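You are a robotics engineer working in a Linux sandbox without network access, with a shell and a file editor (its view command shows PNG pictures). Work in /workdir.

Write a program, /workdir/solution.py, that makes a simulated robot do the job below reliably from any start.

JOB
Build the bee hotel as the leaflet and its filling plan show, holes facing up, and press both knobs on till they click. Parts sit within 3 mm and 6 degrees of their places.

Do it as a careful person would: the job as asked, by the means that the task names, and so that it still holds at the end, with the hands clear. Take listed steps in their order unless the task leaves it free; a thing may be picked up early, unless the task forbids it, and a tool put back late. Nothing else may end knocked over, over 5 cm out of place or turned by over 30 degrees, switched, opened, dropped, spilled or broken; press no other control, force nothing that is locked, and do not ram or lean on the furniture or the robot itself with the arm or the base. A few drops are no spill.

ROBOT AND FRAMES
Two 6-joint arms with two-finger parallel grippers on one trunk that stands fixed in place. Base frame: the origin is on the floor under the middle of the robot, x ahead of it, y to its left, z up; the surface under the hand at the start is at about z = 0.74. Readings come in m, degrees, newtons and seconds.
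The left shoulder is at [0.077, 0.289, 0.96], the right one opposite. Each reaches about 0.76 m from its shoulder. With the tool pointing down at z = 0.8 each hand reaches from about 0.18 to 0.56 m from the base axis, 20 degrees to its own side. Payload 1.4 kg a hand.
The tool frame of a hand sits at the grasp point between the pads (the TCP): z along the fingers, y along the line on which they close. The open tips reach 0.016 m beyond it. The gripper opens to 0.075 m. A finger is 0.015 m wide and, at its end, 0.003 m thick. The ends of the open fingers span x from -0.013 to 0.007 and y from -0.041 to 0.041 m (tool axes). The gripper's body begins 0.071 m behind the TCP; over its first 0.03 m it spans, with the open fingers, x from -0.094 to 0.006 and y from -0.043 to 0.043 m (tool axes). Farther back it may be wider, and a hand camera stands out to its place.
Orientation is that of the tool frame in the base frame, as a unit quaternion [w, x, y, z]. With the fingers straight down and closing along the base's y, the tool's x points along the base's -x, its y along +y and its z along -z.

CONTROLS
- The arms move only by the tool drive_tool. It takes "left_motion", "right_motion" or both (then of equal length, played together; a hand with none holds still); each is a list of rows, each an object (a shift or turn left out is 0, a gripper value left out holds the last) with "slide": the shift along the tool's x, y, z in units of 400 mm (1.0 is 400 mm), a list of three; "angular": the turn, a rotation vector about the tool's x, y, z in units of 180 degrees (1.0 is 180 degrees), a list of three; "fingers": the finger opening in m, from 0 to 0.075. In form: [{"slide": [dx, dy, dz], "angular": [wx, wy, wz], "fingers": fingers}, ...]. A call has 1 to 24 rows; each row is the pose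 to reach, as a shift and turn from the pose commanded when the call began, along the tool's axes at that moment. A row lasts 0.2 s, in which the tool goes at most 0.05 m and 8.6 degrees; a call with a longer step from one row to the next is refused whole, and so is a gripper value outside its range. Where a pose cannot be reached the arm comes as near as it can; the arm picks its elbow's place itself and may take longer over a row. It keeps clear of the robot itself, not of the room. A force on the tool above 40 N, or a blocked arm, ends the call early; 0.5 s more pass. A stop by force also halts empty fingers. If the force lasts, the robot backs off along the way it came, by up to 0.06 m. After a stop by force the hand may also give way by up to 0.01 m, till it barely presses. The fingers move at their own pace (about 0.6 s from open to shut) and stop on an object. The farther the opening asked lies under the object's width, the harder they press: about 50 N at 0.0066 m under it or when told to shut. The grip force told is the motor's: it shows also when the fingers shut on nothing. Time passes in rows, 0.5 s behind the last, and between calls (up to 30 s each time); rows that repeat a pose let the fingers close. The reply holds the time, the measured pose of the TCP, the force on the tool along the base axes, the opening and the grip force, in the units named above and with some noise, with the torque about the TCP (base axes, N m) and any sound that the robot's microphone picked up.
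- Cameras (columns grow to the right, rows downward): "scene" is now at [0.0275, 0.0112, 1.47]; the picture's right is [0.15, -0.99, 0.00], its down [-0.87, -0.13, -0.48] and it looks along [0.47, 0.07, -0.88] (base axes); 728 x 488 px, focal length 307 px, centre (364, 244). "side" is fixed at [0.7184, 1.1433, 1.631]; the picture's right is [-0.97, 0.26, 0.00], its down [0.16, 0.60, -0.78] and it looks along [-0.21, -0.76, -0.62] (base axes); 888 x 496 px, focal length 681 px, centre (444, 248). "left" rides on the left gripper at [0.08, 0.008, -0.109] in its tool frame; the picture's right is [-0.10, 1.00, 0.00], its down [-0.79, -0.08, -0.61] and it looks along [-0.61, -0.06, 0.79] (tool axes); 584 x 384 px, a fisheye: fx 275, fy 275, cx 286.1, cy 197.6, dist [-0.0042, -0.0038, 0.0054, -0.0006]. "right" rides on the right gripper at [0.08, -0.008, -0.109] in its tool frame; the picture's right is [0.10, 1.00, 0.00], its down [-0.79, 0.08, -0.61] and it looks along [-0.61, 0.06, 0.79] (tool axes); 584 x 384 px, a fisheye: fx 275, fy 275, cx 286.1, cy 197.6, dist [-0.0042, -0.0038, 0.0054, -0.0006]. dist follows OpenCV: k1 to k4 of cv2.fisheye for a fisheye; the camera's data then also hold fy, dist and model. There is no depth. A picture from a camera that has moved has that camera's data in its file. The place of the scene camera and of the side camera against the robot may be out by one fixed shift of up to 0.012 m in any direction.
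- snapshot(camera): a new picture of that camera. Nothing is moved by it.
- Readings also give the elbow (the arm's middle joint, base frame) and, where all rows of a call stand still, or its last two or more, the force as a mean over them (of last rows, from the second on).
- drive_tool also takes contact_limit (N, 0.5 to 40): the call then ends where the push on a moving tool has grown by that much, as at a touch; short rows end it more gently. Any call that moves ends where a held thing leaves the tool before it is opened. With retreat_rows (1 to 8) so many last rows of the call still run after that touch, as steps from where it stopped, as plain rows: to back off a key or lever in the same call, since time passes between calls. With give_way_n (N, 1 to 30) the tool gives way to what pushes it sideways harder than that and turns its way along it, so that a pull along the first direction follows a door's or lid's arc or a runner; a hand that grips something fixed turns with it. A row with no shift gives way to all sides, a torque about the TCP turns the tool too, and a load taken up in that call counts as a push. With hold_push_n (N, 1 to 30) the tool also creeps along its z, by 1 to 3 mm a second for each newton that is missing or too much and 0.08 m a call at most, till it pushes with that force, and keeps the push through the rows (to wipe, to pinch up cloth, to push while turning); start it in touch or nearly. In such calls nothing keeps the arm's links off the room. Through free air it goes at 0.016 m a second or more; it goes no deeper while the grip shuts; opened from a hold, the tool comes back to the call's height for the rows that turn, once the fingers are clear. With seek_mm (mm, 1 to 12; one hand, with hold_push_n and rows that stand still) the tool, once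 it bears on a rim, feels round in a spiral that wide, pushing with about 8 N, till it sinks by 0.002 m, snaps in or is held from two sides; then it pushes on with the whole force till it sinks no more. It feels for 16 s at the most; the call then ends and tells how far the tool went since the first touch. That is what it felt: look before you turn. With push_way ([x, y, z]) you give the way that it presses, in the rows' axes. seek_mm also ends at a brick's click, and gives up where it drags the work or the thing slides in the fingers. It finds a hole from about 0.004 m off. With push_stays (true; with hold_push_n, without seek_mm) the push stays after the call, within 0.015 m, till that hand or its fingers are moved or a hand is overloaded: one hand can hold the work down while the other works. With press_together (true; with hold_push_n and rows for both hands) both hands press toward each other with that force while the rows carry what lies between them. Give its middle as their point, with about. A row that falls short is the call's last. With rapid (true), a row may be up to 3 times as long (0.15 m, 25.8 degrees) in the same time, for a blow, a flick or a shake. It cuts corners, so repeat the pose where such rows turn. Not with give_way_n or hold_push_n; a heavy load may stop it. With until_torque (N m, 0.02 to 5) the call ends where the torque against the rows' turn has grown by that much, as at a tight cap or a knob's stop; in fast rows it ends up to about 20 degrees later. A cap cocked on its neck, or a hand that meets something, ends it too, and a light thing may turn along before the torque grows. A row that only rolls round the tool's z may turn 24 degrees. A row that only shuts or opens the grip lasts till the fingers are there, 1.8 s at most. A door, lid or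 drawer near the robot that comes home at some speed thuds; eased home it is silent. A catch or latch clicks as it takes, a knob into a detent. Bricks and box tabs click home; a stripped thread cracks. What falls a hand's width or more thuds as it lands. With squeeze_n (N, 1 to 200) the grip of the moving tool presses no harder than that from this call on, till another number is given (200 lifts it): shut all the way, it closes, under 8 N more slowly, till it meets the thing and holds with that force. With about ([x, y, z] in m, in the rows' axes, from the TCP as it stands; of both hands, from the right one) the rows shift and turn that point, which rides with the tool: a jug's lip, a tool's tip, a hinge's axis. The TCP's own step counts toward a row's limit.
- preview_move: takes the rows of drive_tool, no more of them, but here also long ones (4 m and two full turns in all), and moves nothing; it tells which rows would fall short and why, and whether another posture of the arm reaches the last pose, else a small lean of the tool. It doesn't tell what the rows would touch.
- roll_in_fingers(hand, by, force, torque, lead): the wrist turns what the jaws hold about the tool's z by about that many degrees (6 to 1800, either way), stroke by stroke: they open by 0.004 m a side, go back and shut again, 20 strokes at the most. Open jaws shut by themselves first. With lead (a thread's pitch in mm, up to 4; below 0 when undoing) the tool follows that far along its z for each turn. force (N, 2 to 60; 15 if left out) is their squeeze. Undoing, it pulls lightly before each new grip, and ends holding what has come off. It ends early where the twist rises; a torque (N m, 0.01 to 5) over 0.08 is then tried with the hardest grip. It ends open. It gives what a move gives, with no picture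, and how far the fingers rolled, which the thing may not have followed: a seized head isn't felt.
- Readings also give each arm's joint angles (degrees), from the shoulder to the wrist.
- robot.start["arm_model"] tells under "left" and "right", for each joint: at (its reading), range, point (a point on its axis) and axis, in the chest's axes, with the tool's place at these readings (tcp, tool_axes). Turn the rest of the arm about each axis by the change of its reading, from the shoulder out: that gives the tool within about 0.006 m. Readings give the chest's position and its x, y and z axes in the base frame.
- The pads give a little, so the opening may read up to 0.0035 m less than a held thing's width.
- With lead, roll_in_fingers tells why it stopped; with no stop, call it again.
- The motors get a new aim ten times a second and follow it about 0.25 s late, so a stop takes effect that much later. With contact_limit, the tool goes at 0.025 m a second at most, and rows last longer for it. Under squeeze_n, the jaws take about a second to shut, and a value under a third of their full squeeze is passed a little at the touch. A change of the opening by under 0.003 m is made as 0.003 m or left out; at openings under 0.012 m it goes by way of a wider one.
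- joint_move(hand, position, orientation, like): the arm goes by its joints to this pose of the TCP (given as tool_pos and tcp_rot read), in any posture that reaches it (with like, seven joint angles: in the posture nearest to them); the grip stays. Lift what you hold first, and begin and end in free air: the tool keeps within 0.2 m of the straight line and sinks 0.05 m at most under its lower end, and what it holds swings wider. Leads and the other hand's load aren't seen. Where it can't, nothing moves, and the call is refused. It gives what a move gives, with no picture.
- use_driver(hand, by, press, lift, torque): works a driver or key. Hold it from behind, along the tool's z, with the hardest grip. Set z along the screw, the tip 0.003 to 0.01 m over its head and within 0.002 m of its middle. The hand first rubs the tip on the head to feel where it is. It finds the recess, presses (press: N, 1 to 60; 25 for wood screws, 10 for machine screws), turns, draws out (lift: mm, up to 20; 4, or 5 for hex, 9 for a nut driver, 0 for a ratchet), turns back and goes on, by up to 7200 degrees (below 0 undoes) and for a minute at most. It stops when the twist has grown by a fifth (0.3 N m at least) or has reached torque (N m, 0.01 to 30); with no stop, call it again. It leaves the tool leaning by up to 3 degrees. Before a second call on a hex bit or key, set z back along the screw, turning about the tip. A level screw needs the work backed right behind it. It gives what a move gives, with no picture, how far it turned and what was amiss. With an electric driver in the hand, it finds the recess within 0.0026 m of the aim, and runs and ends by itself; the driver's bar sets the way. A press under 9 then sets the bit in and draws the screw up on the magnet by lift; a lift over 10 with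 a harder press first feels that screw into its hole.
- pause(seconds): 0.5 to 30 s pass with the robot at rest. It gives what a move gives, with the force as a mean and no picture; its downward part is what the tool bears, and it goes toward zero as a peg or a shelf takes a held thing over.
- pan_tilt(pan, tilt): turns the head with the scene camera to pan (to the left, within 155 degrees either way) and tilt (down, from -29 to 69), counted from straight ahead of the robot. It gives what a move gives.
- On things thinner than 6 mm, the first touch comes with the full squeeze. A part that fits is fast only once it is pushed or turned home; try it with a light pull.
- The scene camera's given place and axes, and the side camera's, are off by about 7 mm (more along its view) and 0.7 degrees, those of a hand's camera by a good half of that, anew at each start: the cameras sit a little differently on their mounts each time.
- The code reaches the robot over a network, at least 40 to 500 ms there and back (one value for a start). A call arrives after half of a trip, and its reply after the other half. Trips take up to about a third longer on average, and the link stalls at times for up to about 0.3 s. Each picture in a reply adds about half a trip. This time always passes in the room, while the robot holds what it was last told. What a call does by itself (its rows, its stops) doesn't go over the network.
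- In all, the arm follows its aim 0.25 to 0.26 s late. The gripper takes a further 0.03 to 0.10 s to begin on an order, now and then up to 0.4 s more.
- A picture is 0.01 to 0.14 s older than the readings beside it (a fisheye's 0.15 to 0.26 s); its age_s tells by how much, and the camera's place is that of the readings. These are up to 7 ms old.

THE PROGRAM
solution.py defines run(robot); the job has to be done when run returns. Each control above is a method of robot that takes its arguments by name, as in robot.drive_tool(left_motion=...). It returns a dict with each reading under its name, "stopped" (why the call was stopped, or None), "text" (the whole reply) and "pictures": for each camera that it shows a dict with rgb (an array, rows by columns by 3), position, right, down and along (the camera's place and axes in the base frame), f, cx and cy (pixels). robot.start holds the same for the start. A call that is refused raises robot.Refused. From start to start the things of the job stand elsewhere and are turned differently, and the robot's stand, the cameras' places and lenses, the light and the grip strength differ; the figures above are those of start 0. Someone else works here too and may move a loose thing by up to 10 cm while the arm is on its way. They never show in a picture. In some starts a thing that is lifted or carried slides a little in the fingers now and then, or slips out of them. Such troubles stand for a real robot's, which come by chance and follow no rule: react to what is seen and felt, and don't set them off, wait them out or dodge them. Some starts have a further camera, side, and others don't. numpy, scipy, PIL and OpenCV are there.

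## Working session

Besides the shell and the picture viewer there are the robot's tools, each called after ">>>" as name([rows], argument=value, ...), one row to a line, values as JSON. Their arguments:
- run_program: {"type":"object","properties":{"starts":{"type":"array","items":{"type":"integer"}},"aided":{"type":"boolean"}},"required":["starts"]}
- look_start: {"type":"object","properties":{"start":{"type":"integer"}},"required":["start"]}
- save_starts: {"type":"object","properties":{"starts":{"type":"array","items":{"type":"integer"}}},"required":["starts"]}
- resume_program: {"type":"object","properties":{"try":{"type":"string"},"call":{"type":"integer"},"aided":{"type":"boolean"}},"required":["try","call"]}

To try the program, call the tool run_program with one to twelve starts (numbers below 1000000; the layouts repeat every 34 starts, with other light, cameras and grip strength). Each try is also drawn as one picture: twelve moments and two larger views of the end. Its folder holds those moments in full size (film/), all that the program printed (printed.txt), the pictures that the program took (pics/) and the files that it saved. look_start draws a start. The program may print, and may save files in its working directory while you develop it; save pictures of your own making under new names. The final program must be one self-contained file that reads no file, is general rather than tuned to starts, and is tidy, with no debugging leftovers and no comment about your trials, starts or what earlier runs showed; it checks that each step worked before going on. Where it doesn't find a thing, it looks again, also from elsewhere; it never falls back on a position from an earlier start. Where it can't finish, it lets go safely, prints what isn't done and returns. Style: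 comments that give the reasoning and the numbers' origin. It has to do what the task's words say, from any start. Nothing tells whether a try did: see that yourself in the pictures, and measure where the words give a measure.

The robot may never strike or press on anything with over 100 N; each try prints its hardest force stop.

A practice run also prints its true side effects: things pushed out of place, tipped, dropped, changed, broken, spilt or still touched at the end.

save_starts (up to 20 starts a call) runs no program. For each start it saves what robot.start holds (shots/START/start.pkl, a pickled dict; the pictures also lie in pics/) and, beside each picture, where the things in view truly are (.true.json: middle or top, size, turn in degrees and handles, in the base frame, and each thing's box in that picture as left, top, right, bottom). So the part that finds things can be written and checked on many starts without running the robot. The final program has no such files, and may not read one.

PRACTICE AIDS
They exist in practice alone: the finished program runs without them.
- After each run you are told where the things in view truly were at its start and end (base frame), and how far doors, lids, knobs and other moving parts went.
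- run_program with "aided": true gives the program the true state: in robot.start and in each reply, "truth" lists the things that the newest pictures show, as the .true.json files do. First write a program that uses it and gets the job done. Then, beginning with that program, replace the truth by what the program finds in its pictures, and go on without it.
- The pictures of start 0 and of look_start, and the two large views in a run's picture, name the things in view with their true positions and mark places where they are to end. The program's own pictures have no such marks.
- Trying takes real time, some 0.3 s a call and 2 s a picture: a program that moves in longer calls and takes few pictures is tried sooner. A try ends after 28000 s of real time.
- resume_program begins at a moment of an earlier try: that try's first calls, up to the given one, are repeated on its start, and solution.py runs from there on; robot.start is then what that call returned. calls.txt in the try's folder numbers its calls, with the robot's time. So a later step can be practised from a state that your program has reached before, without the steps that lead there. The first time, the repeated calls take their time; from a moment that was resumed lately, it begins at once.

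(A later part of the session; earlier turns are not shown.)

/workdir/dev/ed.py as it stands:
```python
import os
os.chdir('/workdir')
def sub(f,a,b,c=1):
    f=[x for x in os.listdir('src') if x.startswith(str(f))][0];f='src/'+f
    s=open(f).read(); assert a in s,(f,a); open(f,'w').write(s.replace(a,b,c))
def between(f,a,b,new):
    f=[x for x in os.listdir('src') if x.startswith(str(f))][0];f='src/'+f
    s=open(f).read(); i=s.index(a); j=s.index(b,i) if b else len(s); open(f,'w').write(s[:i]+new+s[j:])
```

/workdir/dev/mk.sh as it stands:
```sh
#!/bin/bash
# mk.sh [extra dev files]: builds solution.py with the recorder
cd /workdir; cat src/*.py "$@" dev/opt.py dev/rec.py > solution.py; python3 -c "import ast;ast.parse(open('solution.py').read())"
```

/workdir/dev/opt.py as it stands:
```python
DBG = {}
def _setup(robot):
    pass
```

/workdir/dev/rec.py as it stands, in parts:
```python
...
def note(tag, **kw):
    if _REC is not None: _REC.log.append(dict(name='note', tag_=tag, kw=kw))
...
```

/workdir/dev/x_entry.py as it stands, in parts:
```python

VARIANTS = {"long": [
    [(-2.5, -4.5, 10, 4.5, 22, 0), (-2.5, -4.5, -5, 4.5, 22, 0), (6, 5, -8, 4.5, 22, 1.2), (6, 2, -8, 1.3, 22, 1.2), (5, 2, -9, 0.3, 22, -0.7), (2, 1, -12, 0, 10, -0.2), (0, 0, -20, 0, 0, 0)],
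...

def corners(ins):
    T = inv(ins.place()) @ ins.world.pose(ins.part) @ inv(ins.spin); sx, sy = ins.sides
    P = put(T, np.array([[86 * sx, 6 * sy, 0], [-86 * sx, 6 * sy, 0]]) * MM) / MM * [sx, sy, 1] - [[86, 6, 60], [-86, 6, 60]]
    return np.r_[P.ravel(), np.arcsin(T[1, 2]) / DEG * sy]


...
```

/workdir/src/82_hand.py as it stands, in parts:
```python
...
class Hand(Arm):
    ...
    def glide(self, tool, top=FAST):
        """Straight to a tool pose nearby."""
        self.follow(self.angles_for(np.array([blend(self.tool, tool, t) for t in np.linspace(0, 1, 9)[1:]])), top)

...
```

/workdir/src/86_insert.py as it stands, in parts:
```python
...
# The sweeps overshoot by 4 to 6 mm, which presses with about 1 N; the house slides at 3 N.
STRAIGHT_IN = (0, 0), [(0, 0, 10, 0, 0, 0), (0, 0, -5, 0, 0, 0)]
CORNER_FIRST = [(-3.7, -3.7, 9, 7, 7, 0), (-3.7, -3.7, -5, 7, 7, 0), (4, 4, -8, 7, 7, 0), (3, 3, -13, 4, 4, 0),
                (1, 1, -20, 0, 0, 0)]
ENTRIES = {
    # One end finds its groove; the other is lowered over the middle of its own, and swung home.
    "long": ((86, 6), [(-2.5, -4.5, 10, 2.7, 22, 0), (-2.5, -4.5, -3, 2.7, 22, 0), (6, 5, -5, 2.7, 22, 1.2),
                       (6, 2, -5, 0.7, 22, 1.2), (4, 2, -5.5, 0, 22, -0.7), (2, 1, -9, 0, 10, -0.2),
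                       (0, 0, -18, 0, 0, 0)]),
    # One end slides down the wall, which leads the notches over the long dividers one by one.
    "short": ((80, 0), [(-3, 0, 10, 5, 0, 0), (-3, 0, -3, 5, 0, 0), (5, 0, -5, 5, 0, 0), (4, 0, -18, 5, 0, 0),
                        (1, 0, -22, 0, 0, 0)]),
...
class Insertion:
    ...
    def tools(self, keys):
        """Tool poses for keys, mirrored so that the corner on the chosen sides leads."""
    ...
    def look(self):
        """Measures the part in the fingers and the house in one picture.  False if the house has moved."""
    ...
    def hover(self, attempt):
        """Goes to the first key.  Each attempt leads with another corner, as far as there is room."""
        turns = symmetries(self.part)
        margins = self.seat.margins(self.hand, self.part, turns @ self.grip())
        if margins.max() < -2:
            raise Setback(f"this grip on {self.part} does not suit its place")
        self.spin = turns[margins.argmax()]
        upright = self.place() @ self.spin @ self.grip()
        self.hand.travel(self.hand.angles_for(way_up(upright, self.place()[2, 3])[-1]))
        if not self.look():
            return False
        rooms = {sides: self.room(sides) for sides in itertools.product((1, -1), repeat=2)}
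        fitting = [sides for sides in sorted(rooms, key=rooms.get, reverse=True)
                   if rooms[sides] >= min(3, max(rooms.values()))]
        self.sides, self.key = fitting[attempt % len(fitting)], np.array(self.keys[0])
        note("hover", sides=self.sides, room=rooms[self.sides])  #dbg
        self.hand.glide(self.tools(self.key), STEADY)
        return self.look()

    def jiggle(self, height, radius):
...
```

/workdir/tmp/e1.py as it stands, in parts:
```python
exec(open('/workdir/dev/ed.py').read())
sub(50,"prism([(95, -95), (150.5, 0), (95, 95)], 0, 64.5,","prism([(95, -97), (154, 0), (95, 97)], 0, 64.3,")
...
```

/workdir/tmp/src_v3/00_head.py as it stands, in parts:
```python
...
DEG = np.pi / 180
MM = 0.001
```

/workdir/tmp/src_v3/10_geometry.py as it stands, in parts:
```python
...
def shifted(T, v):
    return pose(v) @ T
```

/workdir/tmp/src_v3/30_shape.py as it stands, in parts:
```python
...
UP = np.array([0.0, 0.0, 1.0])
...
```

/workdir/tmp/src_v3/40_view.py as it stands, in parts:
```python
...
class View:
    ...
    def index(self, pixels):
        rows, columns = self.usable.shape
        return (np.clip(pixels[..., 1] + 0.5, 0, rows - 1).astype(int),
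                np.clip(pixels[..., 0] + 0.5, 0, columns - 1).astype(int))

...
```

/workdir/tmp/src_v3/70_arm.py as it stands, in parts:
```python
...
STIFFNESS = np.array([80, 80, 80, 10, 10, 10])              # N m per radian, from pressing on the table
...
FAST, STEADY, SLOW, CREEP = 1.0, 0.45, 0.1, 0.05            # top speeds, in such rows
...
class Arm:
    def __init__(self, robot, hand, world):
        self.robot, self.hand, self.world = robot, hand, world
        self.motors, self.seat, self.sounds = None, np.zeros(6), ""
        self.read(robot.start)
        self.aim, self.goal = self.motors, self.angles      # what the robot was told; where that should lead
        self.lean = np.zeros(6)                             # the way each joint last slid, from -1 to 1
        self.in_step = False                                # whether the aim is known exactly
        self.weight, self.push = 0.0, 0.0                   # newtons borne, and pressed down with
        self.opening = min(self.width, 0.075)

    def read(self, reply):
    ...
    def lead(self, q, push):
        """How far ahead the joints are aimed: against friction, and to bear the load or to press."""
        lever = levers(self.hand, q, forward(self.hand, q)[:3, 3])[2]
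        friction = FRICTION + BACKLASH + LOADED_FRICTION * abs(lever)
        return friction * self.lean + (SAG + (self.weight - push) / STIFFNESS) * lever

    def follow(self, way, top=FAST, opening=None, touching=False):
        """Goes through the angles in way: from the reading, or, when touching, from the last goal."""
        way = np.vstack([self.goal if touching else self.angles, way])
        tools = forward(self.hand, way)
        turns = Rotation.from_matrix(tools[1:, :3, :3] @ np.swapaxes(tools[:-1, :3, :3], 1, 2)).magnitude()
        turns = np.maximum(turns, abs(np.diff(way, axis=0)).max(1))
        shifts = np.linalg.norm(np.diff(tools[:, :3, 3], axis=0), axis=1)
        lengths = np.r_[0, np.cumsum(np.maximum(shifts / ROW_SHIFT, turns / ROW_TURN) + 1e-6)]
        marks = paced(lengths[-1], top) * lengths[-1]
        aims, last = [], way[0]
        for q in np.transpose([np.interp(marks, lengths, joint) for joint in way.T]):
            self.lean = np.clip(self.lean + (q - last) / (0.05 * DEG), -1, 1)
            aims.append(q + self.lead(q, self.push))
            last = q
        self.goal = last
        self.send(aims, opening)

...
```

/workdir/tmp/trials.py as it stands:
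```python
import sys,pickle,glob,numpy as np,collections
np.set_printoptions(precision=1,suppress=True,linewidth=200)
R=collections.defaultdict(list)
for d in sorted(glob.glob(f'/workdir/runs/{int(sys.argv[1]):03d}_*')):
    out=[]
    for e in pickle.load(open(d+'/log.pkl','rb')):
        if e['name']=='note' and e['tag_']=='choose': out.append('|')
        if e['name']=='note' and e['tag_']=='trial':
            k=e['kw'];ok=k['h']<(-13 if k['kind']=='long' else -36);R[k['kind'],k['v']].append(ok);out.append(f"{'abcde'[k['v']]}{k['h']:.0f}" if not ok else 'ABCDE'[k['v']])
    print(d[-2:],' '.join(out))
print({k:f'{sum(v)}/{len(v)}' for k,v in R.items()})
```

>>> run_program(starts=[46,50,54,80])

```text
start 46: the program ran to its end; ended at 1662 s after 453 calls; force stops 0; side effects: none; picture: runs/017_start46/film.png
truly, at the start (base frame, m): long divider middle [0.232, -0.237, 0.776], turned -86.0 degrees; short divider middle [0.318, -0.231, 0.776], turned -86.0 degrees; long divider middle [0.275, -0.234, 0.776], turned -86.0 degrees; short divider middle [0.361, -0.229, 0.776], turned -86.0 degrees; drilled block middle [0.583, -0.419, 0.782], turned 26.0 degrees; clay block middle [0.499, 0.218, 0.782], turned 61.0 degrees; drilled block middle [0.292, -0.462, 0.782], turned -2.0 degrees; reed bundle middle [0.59, -0.199, 0.782], turned -53.0 degrees; drilled log middle [0.363, -0.484, 0.783], turned 123.0 degrees; reed bundle middle [0.586, -0.311, 0.782], turned 96.0 degrees; drilled log middle [0.529, 0.329, 0.783], turned 102.0 degrees; reed bundle middle [0.416, -0.364, 0.782], turned -141.0 degrees; drilled block middle [0.687, 0.408, 0.782], turned -39.0 degrees; bird guard middle [0.317, 0.287, 0.754], turned -99.0 degrees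; red knob middle [0.52, 0.434, 0.751], turned 156.0 degrees; red knob middle [0.576, 0.239, 0.751], turned -148.0 degrees
truly, at the end (base frame, m): long divider middle [0.439, 0.001, 0.778], turned -90.0 degrees; short divider middle [0.318, -0.232, 0.776], turned -86.0 degrees; long divider middle [0.381, 0.001, 0.778], turned 90.0 degrees; short divider middle [0.36, -0.229, 0.776], turned -86.0 degrees; drilled block middle [0.583, -0.419, 0.782], turned 26.0 degrees; clay block middle [0.499, 0.218, 0.782], turned 61.0 degrees; drilled block middle [0.292, -0.462, 0.782], turned -2.0 degrees; reed bundle middle [0.59, -0.199, 0.782], turned -53.0 degrees; drilled log middle [0.363, -0.484, 0.783], turned 123.0 degrees; reed bundle middle [0.586, -0.311, 0.782], turned 96.0 degrees; drilled log middle [0.529, 0.329, 0.783], turned 102.0 degrees; reed bundle middle [0.416, -0.364, 0.782], turned -141.0 degrees; drilled block middle [0.687, 0.408, 0.782], turned -39.0 degrees; bird guard middle [0.317, 0.287, 0.754], turned -99.0 degrees; red knob middle [0.52, 0.434, 0.751], turned 156.0 degrees; red knob middle [0.576, 0.239, 0.751], turned -148.0 degrees

start 50: the program ran to its end; ended at 1776 s after 491 calls; force stops 0; side effects: none; picture: runs/017_start50/film.png
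truly, at the start (base frame, m): long divider middle [0.306, -0.29, 0.776], turned -90.0 degrees; short divider middle [0.392, -0.29, 0.776], turned -90.0 degrees; long divider middle [0.349, -0.29, 0.776], turned -90.0 degrees; short divider middle [0.435, -0.29, 0.776], turned -90.0 degrees; drilled block middle [0.622, -0.444, 0.782], turned -38.0 degrees; clay block middle [0.553, 0.167, 0.782], turned -176.0 degrees; drilled block middle [0.402, -0.427, 0.782], turned -66.0 degrees; reed bundle middle [0.614, -0.36, 0.782], turned -151.0 degrees; drilled log middle [0.428, -0.157, 0.783], turned 75.0 degrees; reed bundle middle [0.503, -0.221, 0.782], turned 16.0 degrees; drilled log middle [0.517, 0.361, 0.783], turned -175.0 degrees; reed bundle middle [0.623, -0.24, 0.782], turned -134.0 degrees; drilled block middle [0.632, 0.31, 0.782], turned -115.0 degrees; bird guard middle [0.353, 0.31, 0.754], turned -86.0 degrees; red knob middle [0.56, 0.439, 0.751], turned -99.0 degrees; red knob middle [0.418, 0.514, 0.751], turned 160.0 degrees
truly, at the end (base frame, m): long divider middle [0.489, 0.0, 0.778], turned -90.0 degrees; short divider middle [0.391, -0.29, 0.776], turned -90.0 degrees; long divider middle [0.432, 0.0, 0.778], turned 90.0 degrees; short divider middle [0.434, -0.29, 0.776], turned -90.0 degrees; drilled block middle [0.622, -0.444, 0.782], turned -38.0 degrees; clay block middle [0.553, 0.167, 0.782], turned -176.0 degrees; drilled block middle [0.402, -0.427, 0.782], turned -66.0 degrees; reed bundle middle [0.614, -0.36, 0.782], turned -151.0 degrees; drilled log middle [0.428, -0.157, 0.783], turned 75.0 degrees; reed bundle middle [0.503, -0.221, 0.782], turned 16.0 degrees; drilled log middle [0.517, 0.361, 0.783], turned -175.0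 degrees; reed bundle middle [0.623, -0.24, 0.782], turned -134.0 degrees; drilled block middle [0.632, 0.31, 0.782], turned -115.0 degrees; bird guard middle [0.353, 0.31, 0.754], turned -86.0 degrees; red knob middle [0.56, 0.439, 0.751], turned -99.0 degrees; red knob middle [0.418, 0.514, 0.751], turned 160.0 degrees

start 54: the program ran to its end; ended at 1772 s after 480 calls; force stops 0; side effects: none; picture: runs/017_start54/film.png
truly, at the start (base frame, m): long divider middle [0.303, -0.25, 0.776], turned -102.0 degrees; short divider middle [0.387, -0.268, 0.776], turned -102.0 degrees; long divider middle [0.345, -0.259, 0.776], turned -102.0 degrees; short divider middle [0.429, -0.276, 0.776], turned -102.0 degrees; drilled block middle [0.551, -0.381, 0.782], turned -71.0 degrees; clay block middle [0.567, 0.22, 0.782], turned -22.0 degrees; drilled block middle [0.559, -0.229, 0.782], turned -100.0 degrees; reed bundle middle [0.528, -0.304, 0.782], turned -66.0 degrees; drilled log middle [0.402, -0.44, 0.783], turned -59.0 degrees; reed bundle middle [0.497, -0.516, 0.782], turned 27.0 degrees; drilled log middle [0.555, 0.392, 0.783], turned -177.0 degrees; reed bundle middle [0.551, -0.159, 0.782], turned -160.0 degrees; drilled block middle [0.595, 0.502, 0.782], turned -35.0 degrees; bird guard middle [0.421, 0.264, 0.754], turned -89.0 degrees; red knob middle [0.402, 0.455, 0.751], turned 95.0 degrees; red knob middle [0.287, 0.089, 0.751], turned -129.0 degrees
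truly, at the end (base frame, m): long divider middle [0.489, 0.001, 0.778], turned -90.0 degrees; short divider middle [0.387, -0.267, 0.776], turned -102.0 degrees; long divider middle [0.431, 0.0, 0.778], turned -90.0 degrees; short divider middle [0.429, -0.276, 0.776], turned -102.0 degrees; drilled block middle [0.551, -0.381, 0.782], turned -71.0 degrees; clay block middle [0.567, 0.22, 0.782], turned -22.0 degrees; drilled block middle [0.559, -0.229, 0.782], turned -100.0 degrees; reed bundle middle [0.528, -0.304, 0.782], turned -66.0 degrees; drilled log middle [0.402, -0.44, 0.783], turned -59.0 degrees; reed bundle middle [0.497, -0.516, 0.782], turned 27.0 degrees; drilled log middle [0.555, 0.392, 0.783], turned -177.0 degrees; reed bundle middle [0.551, -0.159, 0.782], turned -160.0 degrees; drilled block middle [0.595, 0.502, 0.782], turned -35.0 degrees; bird guard middle [0.421, 0.264, 0.754], turned -89.0 degrees; red knob middle [0.402, 0.455, 0.751], turned 95.0 degrees; red knob middle [0.287, 0.089, 0.751], turned -129.0 degrees

start 80: the program ran to its end; ended at 1825 s after 484 calls; force stops 0; side effects: none; picture: runs/017_start80/film.png
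truly, at the start (base frame, m): long divider middle [0.232, -0.237, 0.776], turned -86.0 degrees; short divider middle [0.318, -0.231, 0.776], turned -86.0 degrees; long divider middle [0.275, -0.234, 0.776], turned -86.0 degrees; short divider middle [0.361, -0.229, 0.776], turned -86.0 degrees; drilled block middle [0.583, -0.419, 0.782], turned 26.0 degrees; clay block middle [0.499, 0.218, 0.782], turned 61.0 degrees; drilled block middle [0.292, -0.462, 0.782], turned -2.0 degrees; reed bundle middle [0.59, -0.199, 0.782], turned -53.0 degrees; drilled log middle [0.363, -0.484, 0.783], turned 123.0 degrees; reed bundle middle [0.586, -0.311, 0.782], turned 96.0 degrees; drilled log middle [0.529, 0.329, 0.783], turned 102.0 degrees; reed bundle middle [0.416, -0.364, 0.782], turned -141.0 degrees; drilled block middle [0.687, 0.408, 0.782], turned -39.0 degrees; bird guard middle [0.317, 0.287, 0.754], turned -99.0 degrees; red knob middle [0.52, 0.434, 0.751], turned 156.0 degrees; red knob middle [0.576, 0.239, 0.751], turned -148.0 degrees
truly, at the end (base frame, m): long divider middle [0.439, 0.0, 0.778], turned -90.0 degrees; short divider middle [0.318, -0.232, 0.776], turned -86.0 degrees; long divider middle [0.381, 0.001, 0.778], turned 90.0 degrees; short divider middle [0.361, -0.229, 0.776], turned -86.0 degrees; drilled block middle [0.583, -0.419, 0.782], turned 26.0 degrees; clay block middle [0.499, 0.218, 0.782], turned 61.0 degrees; drilled block middle [0.292, -0.462, 0.782], turned -2.0 degrees; reed bundle middle [0.59, -0.199, 0.782], turned -53.0 degrees; drilled log middle [0.363, -0.484, 0.783], turned 123.0 degrees; reed bundle middle [0.586, -0.311, 0.782], turned 96.0 degrees; drilled log middle [0.529, 0.329, 0.783], turned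 102.0 degrees; reed bundle middle [0.416, -0.364, 0.782], turned -141.0 degrees; drilled block middle [0.687, 0.408, 0.782], turned -39.0 degrees; bird guard middle [0.317, 0.287, 0.754], turned -99.0 degrees; red knob middle [0.52, 0.434, 0.751], turned 156.0 degrees; red knob middle [0.576, 0.239, 0.751], turned -148.0 degrees
```

```bash
cd /workdir; python3 tmp/trials.py 17; cat > tmp/trace.py <<'EOF'
import sys,pickle,glob,numpy as np,collections
R=collections.defaultdict(list)
f=lambda t:' | '.join('%.0f %.0f %.0f, %.0f %.0f %.0f'%tuple(r[:6]) for r in t)
for d in sorted(glob.glob(f'/workdir/runs/{int(sys.argv[1]):03d}_*')):
    for e in pickle.load(open(d+'/log.pkl','rb')):
        if e['name']!='note': continue
        k=e['kw']
        if e['tag_']=='trace': tr=k['_tr']
        if e['tag_']=='trial':
            ok=k['h']<-13
            if ok: R[k['v'],k['sides']].append(tr)
            else: print(d[-2:],k['v'],k['sides'],f(tr[1:]))
for k in sorted(R): print('ok',k,len(R[k]),f(np.mean(R[k],0)[1:]),'\n     sd',f(np.std(R[k],0)[1:]))
EOF
python3 tmp/trace.py 17
```

```text
46 | a-5 B C a-5 B c-5 a-5 B c-6 A B C | a-5 B c-6 A B C A B c-5 A B c-5
50 | A B C a-4 B C A B C A B C | A b-4 C a-4 B C A b-4 C a-4 b-6 c-5
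54 | A B C A B C A B C A B C | a-4 b-2 C A B c-4 A B C a-5 b-2 C
80 | A B C A B C A B C A B C | A B C A B C A B C A b-4 C
{('long', 0): '23/32', ('long', 1): '26/32', ('long', 2): '25/32'}
46 0 (1, 1) 0 -5 -1, 1 -5 11 | 1 -4 -1, 2 -4 13 | 2 -4 -0, 2 -5 5 | 7 -6 0, 7 -2 -2 | 7 -5 -1, 7 -4 -5 | 8 -5 -2, 8 -5 -8
46 0 (-1, 1) -2 -5 -4, -1 -6 9 | -4 -2 -6, -3 -4 11 | -3 -1 -9, -3 -3 -0 | -4 -1 -8, -3 -0 -2 | -3 -1 -6, -3 -2 -2 | -5 -1 -6, -4 -2 -3
46 2 (1, 1) -1 -6 -2, -0 -3 12 | 5 -2 -1, 6 -1 15 | 13 -2 -1, 13 -3 2 | 13 -3 -1, 13 3 -2 | 14 -2 -1, 14 1 -4 | 12 -4 -2, 12 -2 -9
46 0 (1, 1) 0 -3 -0, 1 -3 11 | 8 3 -1, 8 0 11 | 10 1 -1, 10 -2 2 | 11 1 -0, 11 2 -3 | 10 -1 -1, 10 1 -6 | 9 -1 -2, 9 -1 -8
46 2 (1, 1) 1 -5 -2, 1 -5 10 | 11 -1 -2, 12 -3 10 | 14 -1 -1, 14 -4 0 | 15 -1 -1, 15 2 -4 | 15 -1 -2, 15 0 -7 | 14 -1 -2, 14 -3 -11
46 0 (1, 1) -0 -5 -2, -0 -5 9 | 2 -3 -2, 2 -3 11 | 3 -3 -1, 3 -3 3 | 3 -4 -1, 3 -1 -0 | 1 -4 -3, 1 -1 -4 | 2 -3 -2, 2 0 -7
46 2 (1, 1) -1 -5 -2, -1 -6 9 | 6 0 -2, 6 -2 10 | 8 -1 -1, 8 -4 2 | 8 0 -2, 8 2 -3 | 9 -0 -2, 10 0 -6 | 9 -1 -2, 9 -3 -11
46 2 (1, 1) 2 -7 -2, 2 -8 9 | 6 -4 -2, 7 -5 12 | 9 -5 -1, 9 -6 2 | 8 -4 -2, 9 -0 -2 | 12 -3 -2, 12 -2 -5 | 11 -4 -2, 11 -5 -9
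46 2 (1, 1) 0 -5 -2, 1 -5 10 | 6 -2 -2, 7 -2 12 | 9 -3 -0, 9 -4 3 | 9 -2 -2, 9 2 -2 | 10 -2 -2, 11 1 -5 | 10 -3 -2, 10 -3 -9
50 0 (1, 1) 1 -4 -1, 1 -4 11 | 6 1 -2, 7 -1 12 | 9 -0 -2, 9 -3 1 | 10 -2 -1, 10 1 -3 | 8 -1 -2, 8 -0 -5 | 7 -3 -2, 7 -2 -6
50 1 (1, 1) -1 -6 -4, -0 -4 9 | 1 -4 -4, 2 -3 12 | 3 -2 -3, 3 -2 5 | 2 -3 -3, 3 2 1 | 3 -1 -3, 3 2 -2 | 2 -3 -2, 2 0 -7
50 0 (1, 1) -1 -5 -3, -1 -5 10 | 1 -4 -4, 2 -3 11 | 1 -3 -4, 2 -3 2 | 1 -4 -4, 1 0 -1 | 1 -3 -3, 1 0 -3 | 2 -3 -2, 2 0 -5
50 1 (1, 1) -1 -4 -5, -1 -5 8 | 1 -2 -5, 2 -3 11 | 3 -1 -4, 3 -3 3 | 1 -2 -5, 1 2 -0 | 3 0 -4, 3 2 -4 | 3 -1 -2, 3 -0 -7
50 0 (1, 1) -1 -5 -3, -0 -5 10 | 1 -3 -4, 1 -4 10 | 2 -3 -4, 2 -4 2 | 1 -3 -4, 1 -1 -0 | 1 -2 -4, 1 -1 -4 | 3 -1 -2, 3 0 -5
50 1 (1, 1) 0 -7 -3, 1 -8 10 | 10 -3 -2, 10 -6 12 | 14 -4 -1, 14 -7 1 | 14 -4 -1, 14 -3 -2 | 14 -2 -2, 14 -4 -6 | 13 -3 -2, 14 -7 -11
50 2 (1, 1) -0 -4 -2, 0 -4 10 | 6 -2 -2, 7 -3 12 | 8 -2 -1, 8 -4 2 | 9 -0 -2, 9 3 -1 | 12 -1 -2, 12 -1 -5 | 11 -2 -2, 11 -4 -9
54 0 (1, 1) -0 -4 -4, 0 -6 9 | 1 -3 -4, 2 -4 10 | 1 -2 -4, 1 -4 1 | 2 -3 -4, 2 -1 -2 | 1 -2 -4, 1 -1 -5 | 2 0 -2, 3 1 -7
54 1 (1, 1) -3 -6 -2, -3 -7 13 | 1 -3 -5, 2 -3 12 | 3 -2 -4, 3 -3 4 | 2 -3 -4, 2 2 2 | 3 -0 -4, 3 1 -3 | 2 -2 -2, 2 -1 -2
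54 2 (1, 1) -1 -6 -5, -0 -6 7 | 1 -4 -5, 2 -3 10 | 3 -3 -5, 3 -4 2 | 3 -2 -5, 3 3 -3 | 3 -1 -4, 3 1 -4 | 4 -1 -2, 4 1 -7
54 0 (1, 1) 1 -5 -2, 1 -6 11 | 2 -5 -2, 3 -5 13 | 9 -2 -1, 9 -5 2 | 9 -3 -1, 9 -1 -1 | 9 -4 -2, 9 -5 -5 | 10 -5 -1, 10 -6 -8
54 1 (1, 1) -0 -6 -4, 0 -6 10 | 2 -5 -4, 2 -5 13 | 3 -3 -4, 3 -5 4 | 2 -5 -4, 2 -1 1 | 3 -2 -3, 3 -0 -2 | 3 -4 -2, 3 -4 -3
80 1 (1, 1) -1 -4 -2, -1 -3 11 | 0 -0 -6, 1 1 12 | 2 -0 -6, 2 0 3 | 2 -0 -6, 2 5 0 | 1 1 -6, 1 4 -2 | -1 1 -5, -1 3 -3
ok (0, (-1, 1)) 13 -3 -5 -3, -3 -5 10 | 0 -1 -5, 1 -3 11 | 1 -1 -6, 2 -3 0 | 1 -2 -7, 1 0 -3 | 1 -1 -10, 1 -0 -9 | 1 1 -19, 1 1 -20 
     sd 1 1 1, 1 1 2 | 2 1 1, 2 1 1 | 1 1 1, 1 1 1 | 0 1 1, 0 1 1 | 0 1 1, 0 0 1 | 1 1 1, 1 0 2
ok (0, (1, 1)) 10 -1 -5 -2, -0 -5 10 | 1 -2 -5, 1 -2 10 | 1 -1 -6, 1 -3 0 | 2 -1 -7, 2 0 -3 | 1 -0 -10, 1 -0 -9 | -0 1 -19, -0 0 -19 
     sd 1 1 1, 1 1 1 | 0 1 0, 0 1 1 | 0 0 1, 0 1 2 | 0 0 0, 0 1 1 | 0 0 0, 0 0 1 | 1 0 1, 1 0 1
ok (1, (-1, 1)) 17 -4 -5 -4, -4 -5 10 | 1 -2 -5, 2 -3 13 | 2 -1 -6, 2 -3 3 | 1 -1 -6, 2 1 1 | 1 -1 -9, 1 1 -6 | 1 1 -21, 1 1 -21 
     sd 1 1 1, 1 2 1 | 1 1 1, 1 2 2 | 1 0 1, 0 1 2 | 1 0 1, 1 2 2 | 0 0 1, 0 1 2 | 1 0 1, 1 0 1
ok (1, (1, 1)) 9 -2 -4 -3, -1 -4 10 | 0 -1 -6, 1 -1 11 | 2 -0 -6, 2 -1 2 | 1 -1 -6, 1 2 -1 | 1 1 -9, 1 2 -5 | -1 1 -21, -1 1 -21 
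     sd 1 0 1, 1 1 1 | 1 0 0, 1 1 1 | 1 0 0, 1 1 1 | 1 0 0, 1 1 1 | 1 0 1, 1 1 2 | 1 0 1, 1 0 1
ok (2, (-1, 1)) 18 -5 -5 -4, -4 -5 10 | 2 -1 -4, 2 -3 13 | 2 -1 -5, 2 -3 3 | 2 -1 -6, 2 2 -1 | 1 -1 -9, 1 1 -6 | 1 1 -21, 1 1 -21 
     sd 1 1 1, 1 1 1 | 0 1 1, 0 1 1 | 1 0 1, 1 1 1 | 0 0 1, 0 1 1 | 1 0 1, 1 1 1 | 1 0 1, 1 0 1
ok (2, (1, 1)) 7 -2 -5 -4, -1 -5 9 | 1 -2 -6, 1 -2 11 | 2 -2 -6, 2 -3 1 | 2 -1 -7, 2 2 -2 | 1 0 -9, 1 1 -6 | -0 1 -21, -0 0 -21 
     sd 1 1 1, 1 1 1 | 0 1 1, 0 1 1 | 0 1 1, 0 1 1 | 0 0 1, 0 1 1 | 1 0 1, 1 1 2 | 0 0 1, 0 0 1
```

```bash
cd /workdir && cat > tmp/trace2.py <<'EOF'
import sys,pickle,glob,numpy as np,collections
np.set_printoptions(precision=1,suppress=True,linewidth=200)
for d in sorted(glob.glob(f'/workdir/runs/{int(sys.argv[1]):03d}_*')):
    R=collections.defaultdict(list);n=0
    for e in pickle.load(open(d+'/log.pkl','rb')):
        if e['name']!='note': continue
        k=e['kw']
        if e['tag_']=='choose': n+=1;p=k['pitch']
        if e['tag_']=='trace': tr=k['_tr'];ks=k['_keys']
        if e['tag_']=='trial': R[n,p,k['sides']].append(np.r_[(tr[:2,:3]-ks[:2,:3]).ravel(),k['h']<-13])
    for k in R: a=np.array(R[k]);print(d[-2:],k[0],k[1].round(),k[2],len(a),'hover',a[:,:3].mean(0),a[:,:3].std(0),'dip',a[:,3:6].mean(0),a[:,3:6].std(0),'ok',a[:,6].mean().round(1))
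EOF
python3 tmp/trace2.py 17
```

```text
46 1 5.0 (1, 1) 8 hover [0.5 0.2 1. ] [0.8 0.4 0.8] dip [1.8 0.2 3.7] [0.6 0.7 0.8] ok 0.5
46 1 5.0 (-1, 1) 4 hover [-0.6  0.1  0.4] [0.8 0.4 0.6] dip [-1.9 -0.2  1.6] [0.7 0.2 0.1] ok 0.8
46 2 5.0 (1, 1) 6 hover [ 1.3 -0.4  0.8] [0.6 0.5 0.8] dip [ 2.3 -0.3  3.3] [0.7 0.6 1.1] ok 0.3
46 2 5.0 (-1, 1) 6 hover [-0.8 -0.8  0.6] [0.8 0.6 0.9] dip [-2.  -0.2  1.3] [0.3 0.7 0.4] ok 1.0
50 1 5.0 (-1, 1) 4 hover [-1.2  0.   0.8] [0.4 0.2 1.4] dip [-2.1 -0.6  1.8] [0.2 0.5 0.1] ok 1.0
50 1 5.0 (1, 1) 8 hover [ 1.  -0.1  1.4] [0.5 0.8 1.2] dip [ 1.4 -0.2  2.3] [0.5 0.5 0.8] ok 0.9
50 2 24.0 (-1, 1) 6 hover [-2.3 -0.9  2.6] [0.5 0.7 0.9] dip [-2.  -1.3  1.8] [0.7 0.5 0.4] ok 1.0
50 2 24.0 (1, 1) 6 hover [ 2.1 -0.1  2.3] [0.5 0.5 0.7] dip [ 2.4 -0.8  2.9] [0.6 0.5 0.6] ok 0.0
54 1 5.0 (-1, 1) 5 hover [0.2 0.5 0.5] [0.7 0.5 0.6] dip [-1.7 -0.1  1.6] [0.4 0.3 0.5] ok 1.0
54 1 5.0 (1, 1) 7 hover [-0.2 -0.2  0.1] [0.4 0.4 0.5] dip [ 1.5 -0.1  2.7] [0.6 0.5 0.7] ok 1.0
54 2 24.0 (1, 1) 6 hover [1.6 0.4 2.6] [0.3 0.4 0.3] dip [ 1.8 -0.8  2.3] [0.7 0.5 0.6] ok 0.2
54 2 24.0 (-1, 1) 6 hover [-1.3 -0.6  2.1] [0.7 0.5 0.3] dip [-1.5 -1.   1.3] [0.5 0.4 0.6] ok 1.0
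80 1 5.0 (-1, 1) 11 hover [-0.2 -0.2  0.9] [0.6 0.7 0.7] dip [-0.8 -0.2  2. ] [0.4 0.4 0.5] ok 1.0
80 1 5.0 (1, 1) 1 hover [0.9 0.8 2.2] [0. 0. 0.] dip [ 1.7 -0.1  2.8] [0. 0. 0.] ok 1.0
80 2 5.0 (-1, 1) 7 hover [ 0.1 -1.7  1.7] [0.7 0.5 0.6] dip [-0.4 -0.7  2.5] [0.8 0.3 0.5] ok 1.0
80 2 5.0 (1, 1) 5 hover [ 0.3 -0.4  1.6] [0.4 0.6 0.9] dip [0.6 0.3 2.7] [0.4 0.3 0.7] ok 0.8
```

```bash
cd /workdir && cat > tmp/e.py <<'EOF'
exec(open('/workdir/dev/ed.py').read())
sub(70,'''        self.in_step = False                                # whether''','''        self.trim = np.zeros(6)                             # what the lead proved to lack in this posture
        self.in_step = False                                # whether''')
sub(70,'''(self.weight - push) / STIFFNESS) * lever''','''(self.weight - push) / STIFFNESS) * lever + self.trim''')
sub(70,'''        """Goes through the angles in way: from the reading, or, when touching, from the last goal."""
''','''        """Goes through the angles in way: from the reading, or, when touching, from the last goal."""
        if not touching:
            self.trim = np.zeros(6)
''')
sub(86,'[(0, 0, 10, 0, 0, 0), (0, 0, -5','[(0, 0, 5, 0, 0, 0), (0, 0, -5')
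sub(86,'(-3.7, -3.7, 9, 7, 7, 0)','(-3.7, -3.7, 5, 7, 7, 0)')
sub(86,'(-3, 0, 10, 5, 0, 0)','(-3, 0, 5, 5, 0, 0)')
between(86,'    "long": ((86, 6)','    # One end slides','''    "long": ((86, 6), [(-2.5, -3, 5, 4.5, 22, 0), (-2.5, -3, -4, 4.5, 22, 0), (0, 5, -7, 4.5, 22, 0.6),
                       (6, 5, -8, 4.5, 22, 1.2), (6, 3, -8, 0, 22, 1.2), (6, 4, -9, -0.3, 22, -0.7),
                       (3, 2, -12, 0, 10, -0.2), (0, 0, -20, 0, 0, 0)]),
''')
sub(86,'''        """Goes to the first key. Each''' if 0 else '''        """Goes to the first key.  Each''','''        """Goes to the first key.  Each''')
sub(86,'''        self.hand.glide(self.tools(self.key), STEADY)
        return self.look()
''','''        self.hand.glide(shifted(self.tools(self.key), 10 * MM * UP), STEADY)
        if not self.look():
            return False
        # What the arm lacks after this slow descent it would also lack in the next.
        self.hand.glide(self.tools(self.key), SLOW)
        self.hand.trim = self.hand.goal - self.hand.angles
        note("trim", trim=self.hand.trim / DEG * 10)  #dbg
        return True
''')
s=open('/workdir/dev/x_entry.py').read()
i=s.index('VARIANTS');j=s.index('def corners')
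s=s[:i]+'''VARIANTS = {"long": [ENTRIES["long"][1],
    [(-2.5, -3, 5, 4.5, 22, 0), (-2.5, -3, -4, 4.5, 22, 0), (0, 7, -7, 4.5, 22, 0.8), (7, 7, -8, 4.5, 22, 1.6), (7, 6, -8, -0.3, 22, 1.6), (7, 7, -9, -0.6, 22, -0.7), (4, 5, -13, 0, 10, -0.2), (0, 0, -20, 0, 0, 0)],
    [(-2.5, -3.5, 5, 4.5, 28, 0), (-2.5, -3.5, -4, 4.5, 28, 0), (0, 5, -7, 4.5, 28, 0.6), (6, 5, -8, 4.5, 28, 1.2), (6, 3, -8, 0, 28, 1.2), (6, 5, -9, -0.3, 24, -0.7), (3, 3, -12, 0, 12, -0.2), (0, 0, -20, 0, 0, 0)]]}


'''+s[j:]
open('/workdir/dev/x_entry.py','w').write(s)
EOF
python3 tmp/e.py && dev/mk.sh dev/x_entry.py
```

```text
(no output)
```

>>> run_program(starts=[46,50,54,59,77])

```text
start 46: the program ran to its end; ended at 1741 s after 509 calls; force stops 0; side effects: none; picture: runs/018_start46/film.png
truly, at the start (base frame, m): long divider middle [0.232, -0.237, 0.776], turned -86.0 degrees; short divider middle [0.318, -0.231, 0.776], turned -86.0 degrees; long divider middle [0.275, -0.234, 0.776], turned -86.0 degrees; short divider middle [0.361, -0.229, 0.776], turned -86.0 degrees; drilled block middle [0.583, -0.419, 0.782], turned 26.0 degrees; clay block middle [0.499, 0.218, 0.782], turned 61.0 degrees; drilled block middle [0.292, -0.462, 0.782], turned -2.0 degrees; reed bundle middle [0.59, -0.199, 0.782], turned -53.0 degrees; drilled log middle [0.363, -0.484, 0.783], turned 123.0 degrees; reed bundle middle [0.586, -0.311, 0.782], turned 96.0 degrees; drilled log middle [0.529, 0.329, 0.783], turned 102.0 degrees; reed bundle middle [0.416, -0.364, 0.782], turned -141.0 degrees; drilled block middle [0.687, 0.408, 0.782], turned -39.0 degrees; bird guard middle [0.317, 0.287, 0.754], turned -99.0 degrees; red knob middle [0.52, 0.434, 0.751], turned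 156.0 degrees; red knob middle [0.576, 0.239, 0.751], turned -148.0 degrees
truly, at the end (base frame, m): long divider middle [0.439, 0.0, 0.778], turned -90.0 degrees; short divider middle [0.318, -0.232, 0.776], turned -86.0 degrees; long divider middle [0.381, 0.001, 0.778], turned 89.0 degrees; short divider middle [0.36, -0.229, 0.776], turned -86.0 degrees; drilled block middle [0.583, -0.419, 0.782], turned 26.0 degrees; clay block middle [0.499, 0.218, 0.782], turned 61.0 degrees; drilled block middle [0.292, -0.462, 0.782], turned -2.0 degrees; reed bundle middle [0.59, -0.199, 0.782], turned -53.0 degrees; drilled log middle [0.363, -0.484, 0.783], turned 123.0 degrees; reed bundle middle [0.586, -0.311, 0.782], turned 96.0 degrees; drilled log middle [0.529, 0.329, 0.783], turned 102.0 degrees; reed bundle middle [0.416, -0.364, 0.782], turned -141.0 degrees; drilled block middle [0.687, 0.408, 0.782], turned -39.0 degrees; bird guard middle [0.317, 0.287, 0.754], turned -99.0 degrees; red knob middle [0.52, 0.434, 0.751], turned 156.0 degrees; red knob middle [0.576, 0.239, 0.751], turned -148.0 degrees

start 50: the program ran to its end; ended at 1840 s after 534 calls; force stops 0; side effects: none; picture: runs/018_start50/film.png
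truly, at the start (base frame, m): long divider middle [0.306, -0.29, 0.776], turned -90.0 degrees; short divider middle [0.392, -0.29, 0.776], turned -90.0 degrees; long divider middle [0.349, -0.29, 0.776], turned -90.0 degrees; short divider middle [0.435, -0.29, 0.776], turned -90.0 degrees; drilled block middle [0.622, -0.444, 0.782], turned -38.0 degrees; clay block middle [0.553, 0.167, 0.782], turned -176.0 degrees; drilled block middle [0.402, -0.427, 0.782], turned -66.0 degrees; reed bundle middle [0.614, -0.36, 0.782], turned -151.0 degrees; drilled log middle [0.428, -0.157, 0.783], turned 75.0 degrees; reed bundle middle [0.503, -0.221, 0.782], turned 16.0 degrees; drilled log middle [0.517, 0.361, 0.783], turned -175.0 degrees; reed bundle middle [0.623, -0.24, 0.782], turned -134.0 degrees; drilled block middle [0.632, 0.31, 0.782], turned -115.0 degrees; bird guard middle [0.353, 0.31, 0.754], turned -86.0 degrees; red knob middle [0.56, 0.439, 0.751], turned -99.0 degrees; red knob middle [0.418, 0.514, 0.751], turned 160.0 degrees
truly, at the end (base frame, m): long divider middle [0.488, -0.001, 0.778], turned -90.0 degrees; short divider middle [0.391, -0.29, 0.776], turned -90.0 degrees; long divider middle [0.431, 0.0, 0.778], turned 90.0 degrees; short divider middle [0.434, -0.29, 0.776], turned -90.0 degrees; drilled block middle [0.622, -0.444, 0.782], turned -38.0 degrees; clay block middle [0.553, 0.167, 0.782], turned -176.0 degrees; drilled block middle [0.402, -0.427, 0.782], turned -66.0 degrees; reed bundle middle [0.614, -0.36, 0.782], turned -151.0 degrees; drilled log middle [0.428, -0.157, 0.783], turned 75.0 degrees; reed bundle middle [0.503, -0.221, 0.782], turned 16.0 degrees; drilled log middle [0.517, 0.361, 0.783], turned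 -175.0 degrees; reed bundle middle [0.623, -0.24, 0.782], turned -134.0 degrees; drilled block middle [0.632, 0.31, 0.782], turned -115.0 degrees; bird guard middle [0.353, 0.31, 0.754], turned -86.0 degrees; red knob middle [0.56, 0.439, 0.751], turned -99.0 degrees; red knob middle [0.418, 0.514, 0.751], turned 160.0 degrees

start 54: the program ran to its end; ended at 1962 s after 553 calls; force stops 0; side effects: none; picture: runs/018_start54/film.png
truly, at the start (base frame, m): long divider middle [0.303, -0.25, 0.776], turned -102.0 degrees; short divider middle [0.387, -0.268, 0.776], turned -102.0 degrees; long divider middle [0.345, -0.259, 0.776], turned -102.0 degrees; short divider middle [0.429, -0.276, 0.776], turned -102.0 degrees; drilled block middle [0.551, -0.381, 0.782], turned -71.0 degrees; clay block middle [0.567, 0.22, 0.782], turned -22.0 degrees; drilled block middle [0.559, -0.229, 0.782], turned -100.0 degrees; reed bundle middle [0.528, -0.304, 0.782], turned -66.0 degrees; drilled log middle [0.402, -0.44, 0.783], turned -59.0 degrees; reed bundle middle [0.497, -0.516, 0.782], turned 27.0 degrees; drilled log middle [0.555, 0.392, 0.783], turned -177.0 degrees; reed bundle middle [0.551, -0.159, 0.782], turned -160.0 degrees; drilled block middle [0.595, 0.502, 0.782], turned -35.0 degrees; bird guard middle [0.421, 0.264, 0.754], turned -89.0 degrees; red knob middle [0.402, 0.455, 0.751], turned 95.0 degrees; red knob middle [0.287, 0.089, 0.751], turned -129.0 degrees
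truly, at the end (base frame, m): long divider middle [0.488, -0.001, 0.778], turned -90.0 degrees; short divider middle [0.387, -0.267, 0.776], turned -102.0 degrees; long divider middle [0.43, -0.001, 0.778], turned -90.0 degrees; short divider middle [0.429, -0.276, 0.776], turned -102.0 degrees; drilled block middle [0.551, -0.381, 0.782], turned -71.0 degrees; clay block middle [0.567, 0.22, 0.782], turned -22.0 degrees; drilled block middle [0.559, -0.229, 0.782], turned -100.0 degrees; reed bundle middle [0.528, -0.304, 0.782], turned -66.0 degrees; drilled log middle [0.402, -0.44, 0.783], turned -59.0 degrees; reed bundle middle [0.497, -0.516, 0.782], turned 27.0 degrees; drilled log middle [0.555, 0.392, 0.783], turned -177.0 degrees; reed bundle middle [0.551, -0.159, 0.782], turned -160.0 degrees; drilled block middle [0.595, 0.502, 0.782], turned -35.0 degrees; bird guard middle [0.421, 0.264, 0.754], turned -89.0 degrees; red knob middle [0.402, 0.455, 0.751], turned 95.0 degrees; red knob middle [0.287, 0.089, 0.751], turned -129.0 degrees

start 59: the program ran to its end; ended at 1571 s after 506 calls; force stops 0; side effects: none; picture: runs/018_start59/film.png
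truly, at the start (base frame, m): long divider middle [0.206, -0.29, 0.776], turned -90.0 degrees; short divider middle [0.292, -0.29, 0.776], turned -90.0 degrees; long divider middle [0.249, -0.29, 0.776], turned -90.0 degrees; short divider middle [0.335, -0.29, 0.776], turned -90.0 degrees; drilled block middle [0.396, -0.339, 0.782], turned 10.0 degrees; clay block middle [0.496, 0.179, 0.782], turned -145.0 degrees; drilled block middle [0.214, -0.045, 0.782], turned 75.0 degrees; reed bundle middle [0.487, -0.298, 0.782], turned -140.0 degrees; drilled log middle [0.217, -0.131, 0.783], turned 147.0 degrees; reed bundle middle [0.422, -0.193, 0.782], turned 97.0 degrees; drilled log middle [0.535, 0.345, 0.783], turned -125.0 degrees; reed bundle middle [0.507, -0.188, 0.782], turned -114.0 degrees; drilled block middle [0.454, 0.293, 0.782], turned 172.0 degrees; bird guard middle [0.285, 0.284, 0.754], turned -70.0 degrees; red knob middle [0.471, 0.391, 0.751], turned -90.0 degrees; red knob middle [0.207, 0.5, 0.751], turned 143.0 degrees
truly, at the end (base frame, m): long divider middle [0.389, 0.001, 0.778], turned 90.0 degrees; short divider middle [0.292, -0.29, 0.776], turned -90.0 degrees; long divider middle [0.331, 0.0, 0.778], turned -90.0 degrees; short divider middle [0.335, -0.29, 0.776], turned -90.0 degrees; drilled block middle [0.396, -0.339, 0.782], turned 10.0 degrees; clay block middle [0.496, 0.179, 0.782], turned -145.0 degrees; drilled block middle [0.214, -0.045, 0.782], turned 75.0 degrees; reed bundle middle [0.487, -0.298, 0.782], turned -140.0 degrees; drilled log middle [0.217, -0.131, 0.783], turned 147.0 degrees; reed bundle middle [0.422, -0.193, 0.782], turned 97.0 degrees; drilled log middle [0.535, 0.345, 0.783], turned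 -125.0 degrees; reed bundle middle [0.507, -0.188, 0.782], turned -114.0 degrees; drilled block middle [0.454, 0.293, 0.782], turned 172.0 degrees; bird guard middle [0.285, 0.284, 0.754], turned -70.0 degrees; red knob middle [0.471, 0.391, 0.751], turned -90.0 degrees; red knob middle [0.207, 0.5, 0.751], turned 143.0 degrees

start 77: the program ran to its end; ended at 1411 s after 455 calls; force stops 0; side effects: none; picture: runs/018_start77/film.png
truly, at the start (base frame, m): long divider middle [0.205, -0.397, 0.776], turned -75.0 degrees; short divider middle [0.289, -0.375, 0.776], turned -75.0 degrees; long divider middle [0.247, -0.386, 0.776], turned -75.0 degrees; short divider middle [0.33, -0.364, 0.776], turned -75.0 degrees; drilled block middle [0.543, -0.38, 0.782], turned -99.0 degrees; clay block middle [0.212, -0.133, 0.782], turned -55.0 degrees; drilled block middle [0.396, -0.536, 0.782], turned -123.0 degrees; reed bundle middle [0.319, -0.561, 0.782], turned -144.0 degrees; drilled log middle [0.189, -0.239, 0.783], turned 77.0 degrees; reed bundle middle [0.44, -0.412, 0.782], turned -162.0 degrees; drilled log middle [0.439, 0.083, 0.783], turned 41.0 degrees; reed bundle middle [0.421, -0.299, 0.782], turned -99.0 degrees; drilled block middle [0.53, 0.276, 0.782], turned -20.0 degrees; bird guard middle [0.268, 0.201, 0.754], turned -97.0 degrees; red knob middle [0.521, 0.112, 0.751], turned 69.0 degrees; red knob middle [0.37, 0.371, 0.751], turned -168.0 degrees
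truly, at the end (base frame, m): long divider middle [0.331, -0.1, 0.778], turned 90.0 degrees; short divider middle [0.289, -0.375, 0.776], turned -75.0 degrees; long divider middle [0.389, -0.1, 0.778], turned 90.0 degrees; short divider middle [0.33, -0.364, 0.776], turned -75.0 degrees; drilled block middle [0.543, -0.38, 0.782], turned -99.0 degrees; clay block middle [0.212, -0.133, 0.782], turned -55.0 degrees; drilled block middle [0.396, -0.536, 0.782], turned -123.0 degrees; reed bundle middle [0.319, -0.561, 0.782], turned -144.0 degrees; drilled log middle [0.189, -0.239, 0.783], turned 77.0 degrees; reed bundle middle [0.44, -0.412, 0.782], turned -162.0 degrees; drilled log middle [0.439, 0.083, 0.783], turned 41.0 degrees; reed bundle middle [0.421, -0.299, 0.782], turned -99.0 degrees; drilled block middle [0.53, 0.276, 0.782], turned -20.0 degrees; bird guard middle [0.268, 0.201, 0.754], turned -97.0 degrees; red knob middle [0.521, 0.112, 0.751], turned 69.0 degrees; red knob middle [0.37, 0.371, 0.751], turned -168.0 degrees
```

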